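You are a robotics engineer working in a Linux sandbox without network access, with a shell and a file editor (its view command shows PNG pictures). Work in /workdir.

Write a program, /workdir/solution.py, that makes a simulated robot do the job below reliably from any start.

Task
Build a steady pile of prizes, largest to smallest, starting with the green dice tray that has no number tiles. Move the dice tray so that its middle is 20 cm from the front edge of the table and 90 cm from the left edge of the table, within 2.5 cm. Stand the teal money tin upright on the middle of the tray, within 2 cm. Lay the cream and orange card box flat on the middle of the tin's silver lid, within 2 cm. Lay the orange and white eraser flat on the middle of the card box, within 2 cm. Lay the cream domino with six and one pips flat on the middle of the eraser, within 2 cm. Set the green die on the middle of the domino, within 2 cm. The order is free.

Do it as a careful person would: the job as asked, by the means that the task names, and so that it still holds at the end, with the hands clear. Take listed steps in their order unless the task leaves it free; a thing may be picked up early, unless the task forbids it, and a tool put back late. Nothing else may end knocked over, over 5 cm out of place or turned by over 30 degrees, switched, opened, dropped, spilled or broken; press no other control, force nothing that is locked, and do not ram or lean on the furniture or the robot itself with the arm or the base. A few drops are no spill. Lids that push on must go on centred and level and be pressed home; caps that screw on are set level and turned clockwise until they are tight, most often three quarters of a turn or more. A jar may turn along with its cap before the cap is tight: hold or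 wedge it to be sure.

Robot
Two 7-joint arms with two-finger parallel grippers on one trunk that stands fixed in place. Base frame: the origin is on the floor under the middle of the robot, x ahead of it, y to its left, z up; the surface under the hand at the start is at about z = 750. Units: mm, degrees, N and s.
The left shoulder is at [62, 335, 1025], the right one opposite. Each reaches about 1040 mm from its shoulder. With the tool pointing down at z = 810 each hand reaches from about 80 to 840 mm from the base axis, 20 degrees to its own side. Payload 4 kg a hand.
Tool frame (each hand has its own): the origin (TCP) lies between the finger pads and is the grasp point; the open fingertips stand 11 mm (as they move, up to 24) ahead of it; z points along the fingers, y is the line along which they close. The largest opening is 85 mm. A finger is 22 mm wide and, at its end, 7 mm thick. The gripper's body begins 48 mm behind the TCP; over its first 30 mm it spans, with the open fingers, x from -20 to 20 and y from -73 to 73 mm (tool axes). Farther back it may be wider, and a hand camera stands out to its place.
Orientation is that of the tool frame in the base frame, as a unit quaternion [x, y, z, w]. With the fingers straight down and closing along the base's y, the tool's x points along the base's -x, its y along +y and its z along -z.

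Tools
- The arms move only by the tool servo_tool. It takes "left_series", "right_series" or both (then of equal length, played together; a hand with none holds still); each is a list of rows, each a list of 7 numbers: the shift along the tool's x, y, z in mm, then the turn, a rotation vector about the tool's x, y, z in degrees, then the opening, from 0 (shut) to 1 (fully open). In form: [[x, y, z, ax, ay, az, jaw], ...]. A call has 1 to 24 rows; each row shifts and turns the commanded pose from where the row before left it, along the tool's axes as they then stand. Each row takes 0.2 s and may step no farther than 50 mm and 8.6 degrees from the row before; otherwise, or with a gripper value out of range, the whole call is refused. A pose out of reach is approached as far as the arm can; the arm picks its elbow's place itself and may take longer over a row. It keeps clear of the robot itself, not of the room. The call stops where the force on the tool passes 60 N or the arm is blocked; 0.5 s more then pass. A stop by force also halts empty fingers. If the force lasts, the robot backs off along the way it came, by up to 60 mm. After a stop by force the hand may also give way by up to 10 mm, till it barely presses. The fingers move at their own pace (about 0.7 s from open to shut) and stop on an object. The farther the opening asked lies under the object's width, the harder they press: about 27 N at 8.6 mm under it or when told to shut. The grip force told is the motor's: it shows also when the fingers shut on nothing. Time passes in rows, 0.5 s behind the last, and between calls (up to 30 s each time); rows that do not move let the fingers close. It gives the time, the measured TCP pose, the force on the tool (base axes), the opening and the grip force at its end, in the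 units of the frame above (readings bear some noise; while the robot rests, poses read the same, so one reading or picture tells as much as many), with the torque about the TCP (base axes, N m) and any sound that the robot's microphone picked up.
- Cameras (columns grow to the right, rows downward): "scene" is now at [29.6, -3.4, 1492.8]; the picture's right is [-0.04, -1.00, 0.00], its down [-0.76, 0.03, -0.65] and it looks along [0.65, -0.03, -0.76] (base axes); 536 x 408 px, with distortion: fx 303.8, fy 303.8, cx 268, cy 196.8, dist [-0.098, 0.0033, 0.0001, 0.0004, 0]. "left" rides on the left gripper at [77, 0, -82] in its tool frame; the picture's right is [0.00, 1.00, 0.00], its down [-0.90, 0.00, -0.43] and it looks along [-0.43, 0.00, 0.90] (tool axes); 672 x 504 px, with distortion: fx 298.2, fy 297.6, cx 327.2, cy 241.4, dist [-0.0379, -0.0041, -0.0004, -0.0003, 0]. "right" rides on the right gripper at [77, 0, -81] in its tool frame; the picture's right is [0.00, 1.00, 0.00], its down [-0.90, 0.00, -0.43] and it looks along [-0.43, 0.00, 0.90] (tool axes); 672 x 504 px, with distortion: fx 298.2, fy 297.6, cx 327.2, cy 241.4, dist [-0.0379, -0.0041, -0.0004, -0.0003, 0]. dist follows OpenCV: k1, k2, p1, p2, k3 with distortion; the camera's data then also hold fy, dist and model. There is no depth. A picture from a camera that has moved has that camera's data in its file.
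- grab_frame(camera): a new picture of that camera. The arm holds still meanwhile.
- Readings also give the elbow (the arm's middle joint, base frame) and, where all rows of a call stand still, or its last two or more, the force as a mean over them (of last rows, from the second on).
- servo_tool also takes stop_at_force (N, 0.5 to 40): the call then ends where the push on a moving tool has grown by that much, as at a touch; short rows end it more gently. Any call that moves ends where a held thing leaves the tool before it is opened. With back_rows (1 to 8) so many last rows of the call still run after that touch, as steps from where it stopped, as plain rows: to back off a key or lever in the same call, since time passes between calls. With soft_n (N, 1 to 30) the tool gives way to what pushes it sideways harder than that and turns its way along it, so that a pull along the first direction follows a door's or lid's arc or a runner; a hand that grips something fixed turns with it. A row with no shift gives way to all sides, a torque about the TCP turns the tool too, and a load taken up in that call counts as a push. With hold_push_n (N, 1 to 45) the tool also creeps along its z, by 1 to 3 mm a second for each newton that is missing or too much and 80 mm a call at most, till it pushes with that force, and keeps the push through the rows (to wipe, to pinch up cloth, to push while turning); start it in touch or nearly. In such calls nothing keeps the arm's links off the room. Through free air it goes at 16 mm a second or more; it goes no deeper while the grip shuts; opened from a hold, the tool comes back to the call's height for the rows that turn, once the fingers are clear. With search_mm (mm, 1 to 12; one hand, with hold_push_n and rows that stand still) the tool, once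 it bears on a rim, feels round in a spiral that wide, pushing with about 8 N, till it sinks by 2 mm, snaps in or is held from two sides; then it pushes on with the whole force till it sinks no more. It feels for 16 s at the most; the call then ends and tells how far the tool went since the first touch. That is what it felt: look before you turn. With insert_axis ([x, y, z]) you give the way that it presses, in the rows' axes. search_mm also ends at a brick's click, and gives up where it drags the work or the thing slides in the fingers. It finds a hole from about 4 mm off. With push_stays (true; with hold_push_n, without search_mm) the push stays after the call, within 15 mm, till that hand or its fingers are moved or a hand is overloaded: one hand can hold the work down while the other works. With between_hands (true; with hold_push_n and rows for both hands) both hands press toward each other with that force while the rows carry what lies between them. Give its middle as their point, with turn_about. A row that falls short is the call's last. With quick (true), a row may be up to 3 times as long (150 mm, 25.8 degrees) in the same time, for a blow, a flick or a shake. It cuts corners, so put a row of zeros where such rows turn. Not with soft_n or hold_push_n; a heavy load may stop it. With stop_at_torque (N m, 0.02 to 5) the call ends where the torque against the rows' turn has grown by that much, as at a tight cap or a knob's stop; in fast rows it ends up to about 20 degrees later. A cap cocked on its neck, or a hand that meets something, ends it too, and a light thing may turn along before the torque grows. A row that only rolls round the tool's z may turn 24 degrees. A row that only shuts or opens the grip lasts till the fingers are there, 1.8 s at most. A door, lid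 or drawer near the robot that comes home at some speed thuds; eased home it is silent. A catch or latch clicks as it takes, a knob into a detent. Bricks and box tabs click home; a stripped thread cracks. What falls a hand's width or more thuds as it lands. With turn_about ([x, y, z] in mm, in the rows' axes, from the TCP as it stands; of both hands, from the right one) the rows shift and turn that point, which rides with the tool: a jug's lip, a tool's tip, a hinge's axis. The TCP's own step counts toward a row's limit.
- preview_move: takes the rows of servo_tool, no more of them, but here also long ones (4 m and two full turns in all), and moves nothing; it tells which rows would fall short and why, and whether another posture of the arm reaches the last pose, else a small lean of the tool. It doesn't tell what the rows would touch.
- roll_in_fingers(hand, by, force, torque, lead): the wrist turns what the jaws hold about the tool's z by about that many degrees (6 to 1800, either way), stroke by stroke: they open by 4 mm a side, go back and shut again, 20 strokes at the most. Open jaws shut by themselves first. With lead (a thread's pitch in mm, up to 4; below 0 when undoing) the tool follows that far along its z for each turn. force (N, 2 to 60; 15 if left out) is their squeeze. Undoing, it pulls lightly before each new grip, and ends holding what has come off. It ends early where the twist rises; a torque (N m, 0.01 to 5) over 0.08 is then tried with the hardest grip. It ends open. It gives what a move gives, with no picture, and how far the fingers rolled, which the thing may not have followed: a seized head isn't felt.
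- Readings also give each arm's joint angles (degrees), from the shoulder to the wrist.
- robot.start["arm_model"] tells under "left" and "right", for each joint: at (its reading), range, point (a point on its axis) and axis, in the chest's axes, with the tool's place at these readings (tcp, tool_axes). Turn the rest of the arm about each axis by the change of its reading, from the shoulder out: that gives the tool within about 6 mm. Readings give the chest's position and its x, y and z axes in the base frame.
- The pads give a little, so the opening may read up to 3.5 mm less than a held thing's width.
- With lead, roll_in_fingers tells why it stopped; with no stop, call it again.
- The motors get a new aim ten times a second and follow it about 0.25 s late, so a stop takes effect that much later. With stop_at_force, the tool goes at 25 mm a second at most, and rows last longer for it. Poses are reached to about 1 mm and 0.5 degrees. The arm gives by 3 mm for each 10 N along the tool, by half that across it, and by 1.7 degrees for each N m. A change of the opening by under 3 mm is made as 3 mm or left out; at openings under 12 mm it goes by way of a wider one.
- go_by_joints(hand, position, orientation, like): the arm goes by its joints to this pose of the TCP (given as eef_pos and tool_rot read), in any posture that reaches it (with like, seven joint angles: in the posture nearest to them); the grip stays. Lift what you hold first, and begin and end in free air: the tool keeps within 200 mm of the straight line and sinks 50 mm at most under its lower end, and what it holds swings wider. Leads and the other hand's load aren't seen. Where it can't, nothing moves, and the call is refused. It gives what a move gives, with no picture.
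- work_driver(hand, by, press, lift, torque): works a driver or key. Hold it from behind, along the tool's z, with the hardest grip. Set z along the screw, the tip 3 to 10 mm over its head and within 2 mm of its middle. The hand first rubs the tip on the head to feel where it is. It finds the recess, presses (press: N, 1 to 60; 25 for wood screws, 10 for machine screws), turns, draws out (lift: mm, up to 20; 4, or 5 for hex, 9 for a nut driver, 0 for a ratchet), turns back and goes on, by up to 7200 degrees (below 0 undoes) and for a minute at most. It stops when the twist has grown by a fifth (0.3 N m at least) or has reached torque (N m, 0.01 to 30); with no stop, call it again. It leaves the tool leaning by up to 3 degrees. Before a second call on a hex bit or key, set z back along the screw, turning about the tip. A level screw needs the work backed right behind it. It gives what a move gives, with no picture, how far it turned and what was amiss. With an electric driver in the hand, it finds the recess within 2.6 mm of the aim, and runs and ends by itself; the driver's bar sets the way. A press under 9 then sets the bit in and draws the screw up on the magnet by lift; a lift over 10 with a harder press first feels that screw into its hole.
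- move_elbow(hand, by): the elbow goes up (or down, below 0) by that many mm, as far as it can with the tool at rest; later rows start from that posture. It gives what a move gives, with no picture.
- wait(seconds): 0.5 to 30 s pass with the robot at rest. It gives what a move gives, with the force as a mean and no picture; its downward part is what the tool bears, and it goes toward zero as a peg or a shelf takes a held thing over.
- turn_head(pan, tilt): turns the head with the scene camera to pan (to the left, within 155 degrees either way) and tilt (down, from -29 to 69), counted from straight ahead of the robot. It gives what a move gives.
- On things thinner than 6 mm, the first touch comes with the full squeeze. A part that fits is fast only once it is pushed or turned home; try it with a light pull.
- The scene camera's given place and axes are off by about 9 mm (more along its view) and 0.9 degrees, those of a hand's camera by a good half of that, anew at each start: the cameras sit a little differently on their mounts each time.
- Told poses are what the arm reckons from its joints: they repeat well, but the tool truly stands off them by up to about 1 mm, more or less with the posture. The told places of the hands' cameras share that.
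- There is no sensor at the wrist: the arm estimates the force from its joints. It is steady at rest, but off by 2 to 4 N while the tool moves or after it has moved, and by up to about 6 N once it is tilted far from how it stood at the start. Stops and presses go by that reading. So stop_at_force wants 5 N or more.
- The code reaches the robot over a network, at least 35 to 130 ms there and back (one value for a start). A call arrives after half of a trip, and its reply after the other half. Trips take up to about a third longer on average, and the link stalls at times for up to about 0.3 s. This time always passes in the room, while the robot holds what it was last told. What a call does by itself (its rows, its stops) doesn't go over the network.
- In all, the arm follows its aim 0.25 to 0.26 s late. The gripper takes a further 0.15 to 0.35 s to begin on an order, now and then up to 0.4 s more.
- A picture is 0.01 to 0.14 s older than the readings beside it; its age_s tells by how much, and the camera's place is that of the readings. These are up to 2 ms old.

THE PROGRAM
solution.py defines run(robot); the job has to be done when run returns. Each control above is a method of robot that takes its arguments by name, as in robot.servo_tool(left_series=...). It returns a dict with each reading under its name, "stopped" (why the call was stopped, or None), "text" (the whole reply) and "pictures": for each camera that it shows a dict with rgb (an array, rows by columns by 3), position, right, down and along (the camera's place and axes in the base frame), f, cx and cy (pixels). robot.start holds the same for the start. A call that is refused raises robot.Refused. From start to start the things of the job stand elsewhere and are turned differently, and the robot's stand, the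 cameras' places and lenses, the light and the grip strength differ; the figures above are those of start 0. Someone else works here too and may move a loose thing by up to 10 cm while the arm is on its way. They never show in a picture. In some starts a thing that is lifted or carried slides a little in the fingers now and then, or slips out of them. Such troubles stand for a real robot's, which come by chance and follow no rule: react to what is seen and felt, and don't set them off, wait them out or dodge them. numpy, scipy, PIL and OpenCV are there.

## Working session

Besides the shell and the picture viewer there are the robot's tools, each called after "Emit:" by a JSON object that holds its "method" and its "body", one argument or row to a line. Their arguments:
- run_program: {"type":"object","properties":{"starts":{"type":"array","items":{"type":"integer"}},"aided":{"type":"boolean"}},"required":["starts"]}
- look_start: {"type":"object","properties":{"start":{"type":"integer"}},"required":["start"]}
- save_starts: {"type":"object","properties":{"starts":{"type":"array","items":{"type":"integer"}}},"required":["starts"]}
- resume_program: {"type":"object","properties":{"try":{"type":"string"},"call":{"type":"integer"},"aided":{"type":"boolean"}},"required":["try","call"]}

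Start 0 reads:
clock: 0.0
left_eef_pos: [451.6, 88.6, 1084.0]
left_tool_rot: [0.0, 1.0, 0.0, 0.0]
left_force: [0.0, 0.0, 0.0]
left_ft_torque: [0.0, 0.0, 0.0]
left_finger_gap: 85.2
left_gripper_force: 0.2
left_joint angles: [17.4, 22.0, -21.9, 73.7, 8.0, 85.7, 141.5]
left_elbow: [209.9, 288.9, 1416.1]
right_eef_pos: [518.0, -273.2, 989.5]
right_tool_rot: [0.0, 1.0, 0.0, -0.001]
right_force: [0.0, 0.0, 0.0]
right_ft_torque: [0.0, 0.0, 0.0]
right_finger_gap: 85.2
right_gripper_force: 0.1
right_joint angles: [-27.0, 34.5, -57.0, 85.9, 29.3, 75.6, 147.3]
right_elbow: [265.1, -444.1, 1374.9]
chest position: [0.1, 0.1, 1024.7]
chest axes: [[1.0, 0.0, 0.0], [0.0, 1.0, 0.0], [0.0, 0.0, 1.0]]
head pan, tilt: [-2.3, 49.5]
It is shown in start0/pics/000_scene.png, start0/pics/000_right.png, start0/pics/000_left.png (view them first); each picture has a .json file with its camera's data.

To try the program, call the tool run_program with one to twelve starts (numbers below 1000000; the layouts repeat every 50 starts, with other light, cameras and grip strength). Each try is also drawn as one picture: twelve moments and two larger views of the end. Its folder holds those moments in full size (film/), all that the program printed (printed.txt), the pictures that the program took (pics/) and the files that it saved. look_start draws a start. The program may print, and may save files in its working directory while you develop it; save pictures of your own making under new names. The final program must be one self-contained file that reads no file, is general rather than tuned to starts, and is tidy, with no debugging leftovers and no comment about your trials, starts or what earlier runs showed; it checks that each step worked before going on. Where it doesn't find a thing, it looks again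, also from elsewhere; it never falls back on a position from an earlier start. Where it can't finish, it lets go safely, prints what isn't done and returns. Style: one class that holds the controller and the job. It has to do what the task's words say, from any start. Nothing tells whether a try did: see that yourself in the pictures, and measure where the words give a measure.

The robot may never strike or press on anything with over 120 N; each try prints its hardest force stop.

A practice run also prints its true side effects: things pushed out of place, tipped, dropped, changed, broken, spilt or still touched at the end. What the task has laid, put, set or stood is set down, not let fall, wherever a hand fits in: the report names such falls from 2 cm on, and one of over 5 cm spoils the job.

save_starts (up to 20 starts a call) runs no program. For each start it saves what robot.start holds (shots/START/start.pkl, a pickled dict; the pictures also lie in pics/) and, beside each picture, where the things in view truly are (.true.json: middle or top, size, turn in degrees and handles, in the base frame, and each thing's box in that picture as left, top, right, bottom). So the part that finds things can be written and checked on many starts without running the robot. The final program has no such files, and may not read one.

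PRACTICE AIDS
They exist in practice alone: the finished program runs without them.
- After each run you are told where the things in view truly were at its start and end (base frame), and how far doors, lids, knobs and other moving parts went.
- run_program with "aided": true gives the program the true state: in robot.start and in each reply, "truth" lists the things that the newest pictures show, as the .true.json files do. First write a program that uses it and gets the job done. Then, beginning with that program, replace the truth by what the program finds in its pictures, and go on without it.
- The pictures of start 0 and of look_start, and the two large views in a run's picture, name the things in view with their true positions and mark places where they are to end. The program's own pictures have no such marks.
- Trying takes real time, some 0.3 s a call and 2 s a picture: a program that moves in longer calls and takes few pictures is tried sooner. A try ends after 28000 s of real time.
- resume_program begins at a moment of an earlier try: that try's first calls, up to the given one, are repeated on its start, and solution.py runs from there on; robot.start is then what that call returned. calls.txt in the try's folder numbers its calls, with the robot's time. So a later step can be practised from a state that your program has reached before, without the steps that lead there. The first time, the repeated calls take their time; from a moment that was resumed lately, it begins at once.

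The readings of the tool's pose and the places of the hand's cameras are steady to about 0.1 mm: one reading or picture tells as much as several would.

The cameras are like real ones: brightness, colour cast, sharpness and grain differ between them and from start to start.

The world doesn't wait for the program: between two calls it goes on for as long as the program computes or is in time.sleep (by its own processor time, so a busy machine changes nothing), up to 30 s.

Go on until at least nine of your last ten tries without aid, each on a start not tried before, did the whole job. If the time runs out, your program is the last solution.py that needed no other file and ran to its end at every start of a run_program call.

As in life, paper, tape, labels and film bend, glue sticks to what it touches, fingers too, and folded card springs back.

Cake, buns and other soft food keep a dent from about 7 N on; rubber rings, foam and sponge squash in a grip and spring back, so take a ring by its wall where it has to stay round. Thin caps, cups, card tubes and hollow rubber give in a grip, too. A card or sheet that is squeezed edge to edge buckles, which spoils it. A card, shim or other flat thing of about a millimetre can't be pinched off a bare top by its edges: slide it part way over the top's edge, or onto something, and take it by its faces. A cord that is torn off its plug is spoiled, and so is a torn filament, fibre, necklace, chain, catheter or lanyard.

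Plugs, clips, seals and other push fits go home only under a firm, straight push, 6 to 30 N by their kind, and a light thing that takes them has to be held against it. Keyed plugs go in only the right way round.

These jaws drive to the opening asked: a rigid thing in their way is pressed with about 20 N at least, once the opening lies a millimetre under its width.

```bash
cd /workdir; ls -laR . | head -50; cat start0/pics/*.json; nproc; free -g; python3 -c "import cv2, scipy, numpy; print(cv2.__version__, scipy.__version__, numpy.__version__)"
```

```text
.:
total 16
drwxr-xr-x  4 agent agent 4096 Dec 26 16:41 .
drwxr-xr-x 22 root  root  4096 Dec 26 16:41 ..
drwxr-xr-x  2 agent agent 4096 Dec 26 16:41 pics
drwxr-xr-x  3 agent agent 4096 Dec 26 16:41 start0

./pics:
total 8
drwxr-xr-x 2 agent agent 4096 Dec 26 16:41 .
drwxr-xr-x 4 agent agent 4096 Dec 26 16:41 ..

./start0:
total 12
drwxr-xr-x 3 agent agent 4096 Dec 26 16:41 .
drwxr-xr-x 4 agent agent 4096 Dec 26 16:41 ..
drwxr-xr-x 2 agent agent 4096 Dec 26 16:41 pics

./start0/pics:
total 1220
drwxr-xr-x 2 agent agent   4096 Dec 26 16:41 .
drwxr-xr-x 3 agent agent   4096 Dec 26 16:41 ..
-rw-r--r-- 1 agent agent    271 Jan  1  1970 000_left.json
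-rw-r--r-- 1 agent agent 475334 Jan  1  1970 000_left.png
-rw-r--r-- 1 agent agent    275 Jan  1  1970 000_right.json
-rw-r--r-- 1 agent agent 429236 Jan  1  1970 000_right.png
-rw-r--r-- 1 agent agent    272 Jan  1  1970 000_scene.json
-rw-r--r-- 1 agent agent 316553 Jan  1  1970 000_scene.png
{"position": [375.1, 88.0, 1164.7], "right": [0.0002, 1.0, -0.001], "down": [0.9024, 0.0002, 0.4309], "along": [0.4309, -0.001, -0.9024], "f": 298.2, "cx": 327.2, "cy": 241.4, "fy": 297.6, "dist": [-0.0379, -0.0041, -0.0004, -0.0003, 0], "model": "radial", "age_s": 0.02}{"position": [441.8, -272.6, 1072.8], "right": [-0.0003, 1.0, 0.0001], "down": [0.9031, 0.0003, 0.4295], "along": [0.4295, 0.0002, -0.9031], "f": 298.2, "cx": 327.2, "cy": 241.4, "fy": 297.6, "dist": [-0.0379, -0.0041, -0.0004, -0.0003, 0], "model": "radial", "age_s": 0.038}{"position": [29.6, -3.4, 1492.8], "right": [-0.0397, -0.9992, 0.0], "down": [-0.7603, 0.0302, -0.6489], "along": [0.6484, -0.0257, -0.7609], "f": 303.8, "cx": 268.0, "cy": 196.8, "fy": 303.8, "dist": [-0.098, 0.0033, 0.0001, 0.0004, 0], "model": "radial", "age_s": 0.041}2
               total        used        free      shared  buff/cache   available
Mem:               3           0           3           0           0           3
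Swap:              0           0           0
4.12.0 1.16.1 2.3.5
```

View /workdir/start0/pics/000_scene.png

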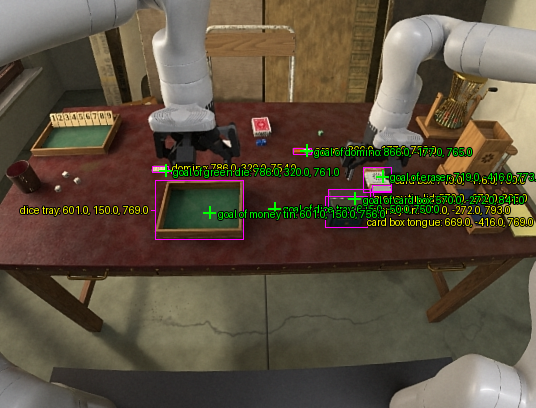

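View /workdir/start0/pics/000_right.png

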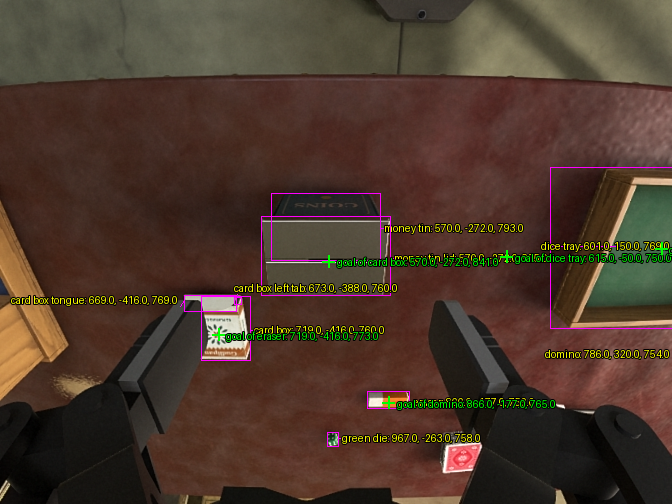

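View /workdir/start0/pics/000_left.png

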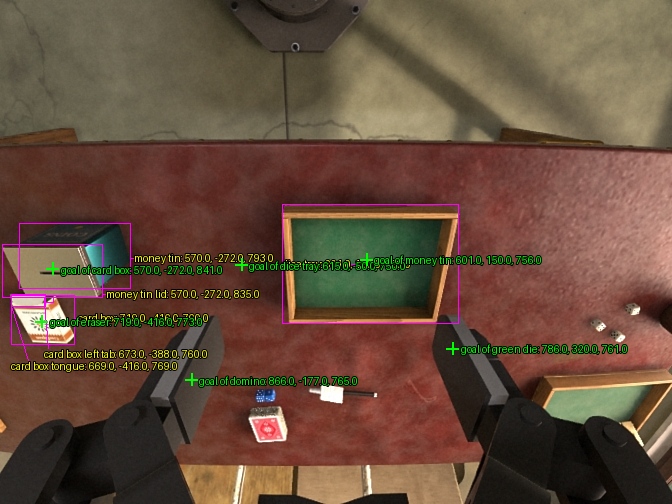

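Emit:
{"method": "save_starts", "body": {
  "starts": [0,1,2,3,4,5,6,7,8,9,10,11,12,13,14,15,16,17,18,19]
}}

```text
shots/0: start.pkl, pics/000_scene.true.json, pics/000_right.true.json, pics/000_left.true.json
shots/1: start.pkl, pics/000_scene.true.json, pics/000_right.true.json, pics/000_left.true.json
shots/2: start.pkl, pics/000_scene.true.json, pics/000_right.true.json, pics/000_left.true.json
shots/3: start.pkl, pics/000_scene.true.json, pics/000_right.true.json, pics/000_left.true.json
shots/4: start.pkl, pics/000_scene.true.json, pics/000_right.true.json, pics/000_left.true.json
shots/5: start.pkl, pics/000_scene.true.json, pics/000_right.true.json, pics/000_left.true.json
shots/6: start.pkl, pics/000_scene.true.json, pics/000_right.true.json, pics/000_left.true.json
shots/7: start.pkl, pics/000_scene.true.json, pics/000_right.true.json, pics/000_left.true.json
shots/8: start.pkl, pics/000_scene.true.json, pics/000_right.true.json, pics/000_left.true.json
shots/9: start.pkl, pics/000_scene.true.json, pics/000_right.true.json, pics/000_left.true.json
shots/10: start.pkl, pics/000_scene.true.json, pics/000_right.true.json, pics/000_left.true.json
shots/11: start.pkl, pics/000_scene.true.json, pics/000_right.true.json, pics/000_left.true.json
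shots/12: start.pkl, pics/000_scene.true.json, pics/000_right.true.json, pics/000_left.true.json
shots/13: start.pkl, pics/000_scene.true.json, pics/000_right.true.json, pics/000_left.true.json
shots/14: start.pkl, pics/000_scene.true.json, pics/000_right.true.json, pics/000_left.true.json
shots/15: start.pkl, pics/000_scene.true.json, pics/000_right.true.json, pics/000_left.true.json
shots/16: start.pkl, pics/000_scene.true.json, pics/000_right.true.json, pics/000_left.true.json
shots/17: start.pkl, pics/000_scene.true.json, pics/000_right.true.json, pics/000_left.true.json
shots/18: start.pkl, pics/000_scene.true.json, pics/000_right.true.json, pics/000_left.true.json
shots/19: start.pkl, pics/000_scene.true.json, pics/000_right.true.json, pics/000_left.true.json
```

Emit:
{"method": "look_start", "body": {
  "start": 1
}}

```text
clock: 0.0
left_eef_pos: [434.4, 151.4, 1051.3]
left_tool_rot: [0.0, 1.0, 0.0, 0.0]
left_force: [0.0, 0.0, 0.0]
left_ft_torque: [0.0, 0.0, 0.0]
left_finger_gap: 85.0
left_gripper_force: 0.1
left_joint angles: [-0.8, 18.4, -35.9, 87.2, 10.9, 77.9, 143.9]
left_elbow: [188.9, 337.9, 1425.0]
right_eef_pos: [501.0, -211.0, 1049.3]
right_tool_rot: [0.001, 1.0, 0.0, 0.0]
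right_force: [0.0, 0.0, 0.0]
right_ft_torque: [0.0, 0.0, 0.0]
right_finger_gap: 85.0
right_gripper_force: 0.1
right_joint angles: [-18.1, 30.0, -55.4, 79.1, 24.4, 83.4, 143.5]
right_elbow: [252.9, -402.1, 1392.0]
chest position: [0.0, -0.0, 1024.6]
chest axes: [[1.0, -0.0002, 0.0], [0.0002, 1.0, 0.0], [0.0, 0.0, 1.0]]
head pan, tilt: [7.6, 53.4]
pictures: runs/002_start1/pics/000_scene.png, runs/002_start1/pics/000_right.png, runs/002_start1/pics/000_left.png
```

Emit:
{"method": "save_starts", "body": {
  "starts": [20,21,22,23,24,25,26,27,28,29]
}}

```text
shots/20: start.pkl, pics/000_scene.true.json, pics/000_right.true.json, pics/000_left.true.json
shots/21: start.pkl, pics/000_scene.true.json, pics/000_right.true.json, pics/000_left.true.json
shots/22: start.pkl, pics/000_scene.true.json, pics/000_right.true.json, pics/000_left.true.json
shots/23: start.pkl, pics/000_scene.true.json, pics/000_right.true.json, pics/000_left.true.json
shots/24: start.pkl, pics/000_scene.true.json, pics/000_right.true.json, pics/000_left.true.json
shots/25: start.pkl, pics/000_scene.true.json, pics/000_right.true.json, pics/000_left.true.json
shots/26: start.pkl, pics/000_scene.true.json, pics/000_right.true.json, pics/000_left.true.json
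shots/27: start.pkl, pics/000_scene.true.json, pics/000_right.true.json, pics/000_left.true.json
shots/28: start.pkl, pics/000_scene.true.json, pics/000_right.true.json, pics/000_left.true.json
shots/29: start.pkl, pics/000_scene.true.json, pics/000_right.true.json, pics/000_left.true.json
```

```bash
cd /workdir; ls shots/0 shots/0/pics; cat shots/0/pics/000_scene.true.json; echo; python3 -c "
import pickle
d=pickle.load(open('shots/0/start.pkl','rb'))
for k,v in d.items():
    if k=='pictures':
        for c,p in v.items(): print(c,{a:(b if a!='rgb' else b.shape) for a,b in p.items()})
    else: print(k,':',v)
"
```

```text
shots/0:
pics
start.pkl

shots/0/pics:
000_left.json
000_left.png
000_left.true.json
000_right.json
000_right.png
000_right.true.json
000_scene.json
000_scene.png
000_scene.true.json
{"time_s": 0.0, "things": [{"name": "dice tray", "centre": [601.0, 150.0, 769.0], "size": [240.0, 190.0, 38.0], "yaw": -90.0, "tilt": 0, "foot_top_z": [750.0, 788.0], "box": [155, 180, 243, 239]}, {"name": "table front", "top": [565.0, -50.0, 750.0], "size": [1100.0, 250.0], "yaw": -90.0}, {"name": "money tin", "centre": [570.0, -272.0, 793.0], "size": [100.0, 70.0, 86.0], "yaw": -90.0, "tilt": 0, "foot_top_z": [750.0, 836.0], "box": [325, 196, 367, 227]}, {"name": "dice tray", "top": [601.0, 150.0, 756.0], "size": [200.0, 150.0], "yaw": -92.0}, {"name": "card box", "centre": [719.0, -416.0, 760.0], "size": [68.0, 92.0, 20.0], "yaw": -90.0, "tilt": 0, "foot_top_z": [750.0, 770.0], "box": [363, 167, 391, 192]}, {"name": "money tin lid", "centre": [570.0, -272.0, 835.0], "size": [105.0, 75.0, 11.0], "yaw": -90.0, "tilt": 0, "foot_top_z": [829.0, 840.0], "box": [328, 189, 370, 212]}, {"name": "eraser", "centre": [866.0, -177.0, 756.0], "size": [62.0, 22.0, 12.0], "yaw":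 -90.0, "tilt": 0, "foot_top_z": [750.0, 762.0], "box": [293, 148, 311, 154]}, {"name": "domino", "centre": [786.0, 320.0, 754.0], "size": [48.0, 24.0, 8.0], "yaw": -90.0, "tilt": 0, "foot_top_z": [750.0, 758.0], "box": [152, 166, 168, 172]}, {"name": "green die", "centre": [967.0, -263.0, 758.0], "size": [16.0, 16.0, 16.0], "yaw": 16.0, "tilt": 0, "foot_top_z": [750.0, 766.0]}, {"name": "card box left tab", "centre": [673.0, -388.0, 760.0], "moves": "turns", "axis": [0.0, 0.0, 1.0], "pivot": [674.0, -383.0, 760.0], "now": 80.0, "shut_open": [90.0, 95.0]}, {"name": "card box tongue", "centre": [669.0, -416.0, 769.0], "handles": [[673.0, -416.0, 772.0]], "moves": "turns", "axis": [0.0, -1.0, 0.0], "pivot": [662.0, -416.0, 765.0], "now": -7.1, "shut_open": [0.0, 95.0], "box": [372, 185, 391, 191]}]}
stopped : None
text : clock: 0.0
left_eef_pos: [451.6, 88.6, 1084.0]
left_tool_rot: [0.0, 1.0, 0.0, 0.0]
left_force: [0.0, 0.0, 0.0]
left_ft_torque: [0.0, 0.0, 0.0]
left_finger_gap: 85.2
left_gripper_force: 0.2
left_joint angles: [17.4, 22.0, -21.9, 73.7, 8.0, 85.7, 141.5]
left_elbow: [209.9, 288.9, 1416.1]
right_eef_pos: [518.0, -273.2, 989.5]
right_tool_rot: [0.0, 1.0, 0.0, -0.001]
right_force: [0.0, 0.0, 0.0]
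right_ft_torque: [0.0, 0.0, 0.0]
right_finger_gap: 85.2
right_gripper_force: 0.1
right_joint angles: [-27.0, 34.5, -57.0, 85.9, 29.3, 75.6, 147.3]
right_elbow: [265.1, -444.1, 1374.9]
chest position: [0.1, 0.1, 1024.7]
chest axes: [[1.0, 0.0, 0.0], [0.0, 1.0, 0.0], [0.0, 0.0, 1.0]]
head pan, tilt: [-2.3, 49.5]
clock : 0.0
left_eef_pos : [451.6, 88.6, 1084.0]
left_tool_rot : [0.0, 1.0, 0.0, 0.0]
left_force : [0.0, 0.0, 0.0]
left_ft_torque : [0.0, 0.0, 0.0]
left_finger_gap : 85.2
left_gripper_force : 0.2
left_joint angles : [17.4, 22.0, -21.9, 73.7, 8.0, 85.7, 141.5]
left_elbow : [209.9, 288.9, 1416.1]
right_eef_pos : [518.0, -273.2, 989.5]
right_tool_rot : [0.0, 1.0, 0.0, -0.001]
right_force : [0.0, 0.0, 0.0]
right_ft_torque : [0.0, 0.0, 0.0]
right_finger_gap : 85.2
right_gripper_force : 0.1
right_joint angles : [-27.0, 34.5, -57.0, 85.9, 29.3, 75.6, 147.3]
right_elbow : [265.1, -444.1, 1374.9]
chest position : [0.1, 0.1, 1024.7]
chest axes : [[1.0, 0.0, 0.0], [0.0, 1.0, 0.0], [0.0, 0.0, 1.0]]
head pan, tilt : [-2.3, 49.5]
scene {'position': array([  29.6,   -3.4, 1492.8]), 'right': array([-0.0397, -0.9992,  0.    ]), 'down': array([-0.7603,  0.0302, -0.6489]), 'along': array([ 0.6484, -0.0257, -0.7609]), 'f': 303.8, 'cx': 268.0, 'cy': 196.8, 'fy': 303.8, 'dist': array([-0.098 ,  0.0033,  0.0001,  0.0004,  0.    ]), 'model': 'radial', 'age_s': 0.041, 'rgb': (408, 536, 3)}
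right {'position': array([ 441.8, -272.6, 1072.8]), 'right': array([-3.e-04,  1.e+00,  1.e-04]), 'down': array([9.031e-01, 3.000e-04, 4.295e-01]), 'along': array([ 4.295e-01,  2.000e-04, -9.031e-01]), 'f': 298.2, 'cx': 327.2, 'cy': 241.4, 'fy': 297.6, 'dist': array([-0.0379, -0.0041, -0.0004, -0.0003,  0.    ]), 'model': 'radial', 'age_s': 0.038, 'rgb': (504, 672, 3)}
left {'position': array([ 375.1,   88. , 1164.7]), 'right': array([ 2.e-04,  1.e+00, -1.e-03]), 'down': array([9.024e-01, 2.000e-04, 4.309e-01]), 'along': array([ 0.4309, -0.001 , -0.9024]), 'f': 298.2, 'cx': 327.2, 'cy': 241.4, 'fy': 297.6, 'dist': array([-0.0379, -0.0041, -0.0004, -0.0003,  0.    ]), 'model': 'radial', 'age_s': 0.02, 'rgb': (504, 672, 3)}
arm_model : {'left': {'at': [17.44, 22.0, -21.89, 73.72, 8.04, 85.73, 141.51], 'range': [[-175.0, 175.0], [-126.0, 126.0], [-175.0, 175.0], [2.0, 145.0], [-175.0, 175.0], [-117.0, 117.0], [-175.0, 175.0]], 'point': [[60.0, 330.0, -128.4], [61.6, 335.1, 0.0], [138.7, 317.6, 195.1], [210.0, 289.0, 391.0], [368.9, 154.7, 376.5], [451.5, 88.8, 368.7], [451.5, 88.6, 201.3]], 'axis': [[0.0, 0.0, -1.0], [0.2997, 0.954, 0.0], [0.3574, -0.1123, 0.9272], [0.6079, 0.7817, -0.1397], [0.7808, -0.6204, -0.0738], [0.6221, 0.783, -0.0002], [0.0005, -0.0006, -1.0]], 'slides': [False, False, False, False, False, False, False], 'tcp': [451.5, 88.5, 59.2], 'tool_axes': [[-1.0, -0.0003, -0.0005], [-0.0003, 1.0, -0.0006], [0.0005, -0.0006, -1.0]]}, 'right': {'at': [-27.0, 34.52, -57.02, 85.94, 29.35, 75.59, 147.28], 'range': [[-175.0, 175.0], [-126.0, 126.0], [-175.0, 175.0], [2.0, 145.0], [-175.0, 175.0], [-117.0, 117.0], [-175.0, 175.0]], 'point': [[60.0, -330.0, -128.4], [57.6, -334.8, 0.0], [160.9, -394.6, 173.3], [264.8, -443.6, 349.7], [432.1, -329.2, 300.8], [518.3, -273.6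, 274.3], [518.0, -273.3, 106.9]], 'axis': [[0.0, 0.0, 1.0], [0.4539, 0.891, 0.0], [-0.5049, 0.2572, -0.8239], [-0.3688, 0.7988, 0.4754], [-0.8142, -0.5243, 0.2494], [-0.5412, 0.8409, 0.0009], [0.001, -0.0004, 1.0]], 'slides': [False, False, False, False, False, False, False], 'tcp': [517.9, -273.3, -35.2], 'tool_axes': [[-1.0, -0.0008, 0.001], [-0.0008, 1.0, 0.0004], [-0.001, 0.0004, -1.0]]}}
```

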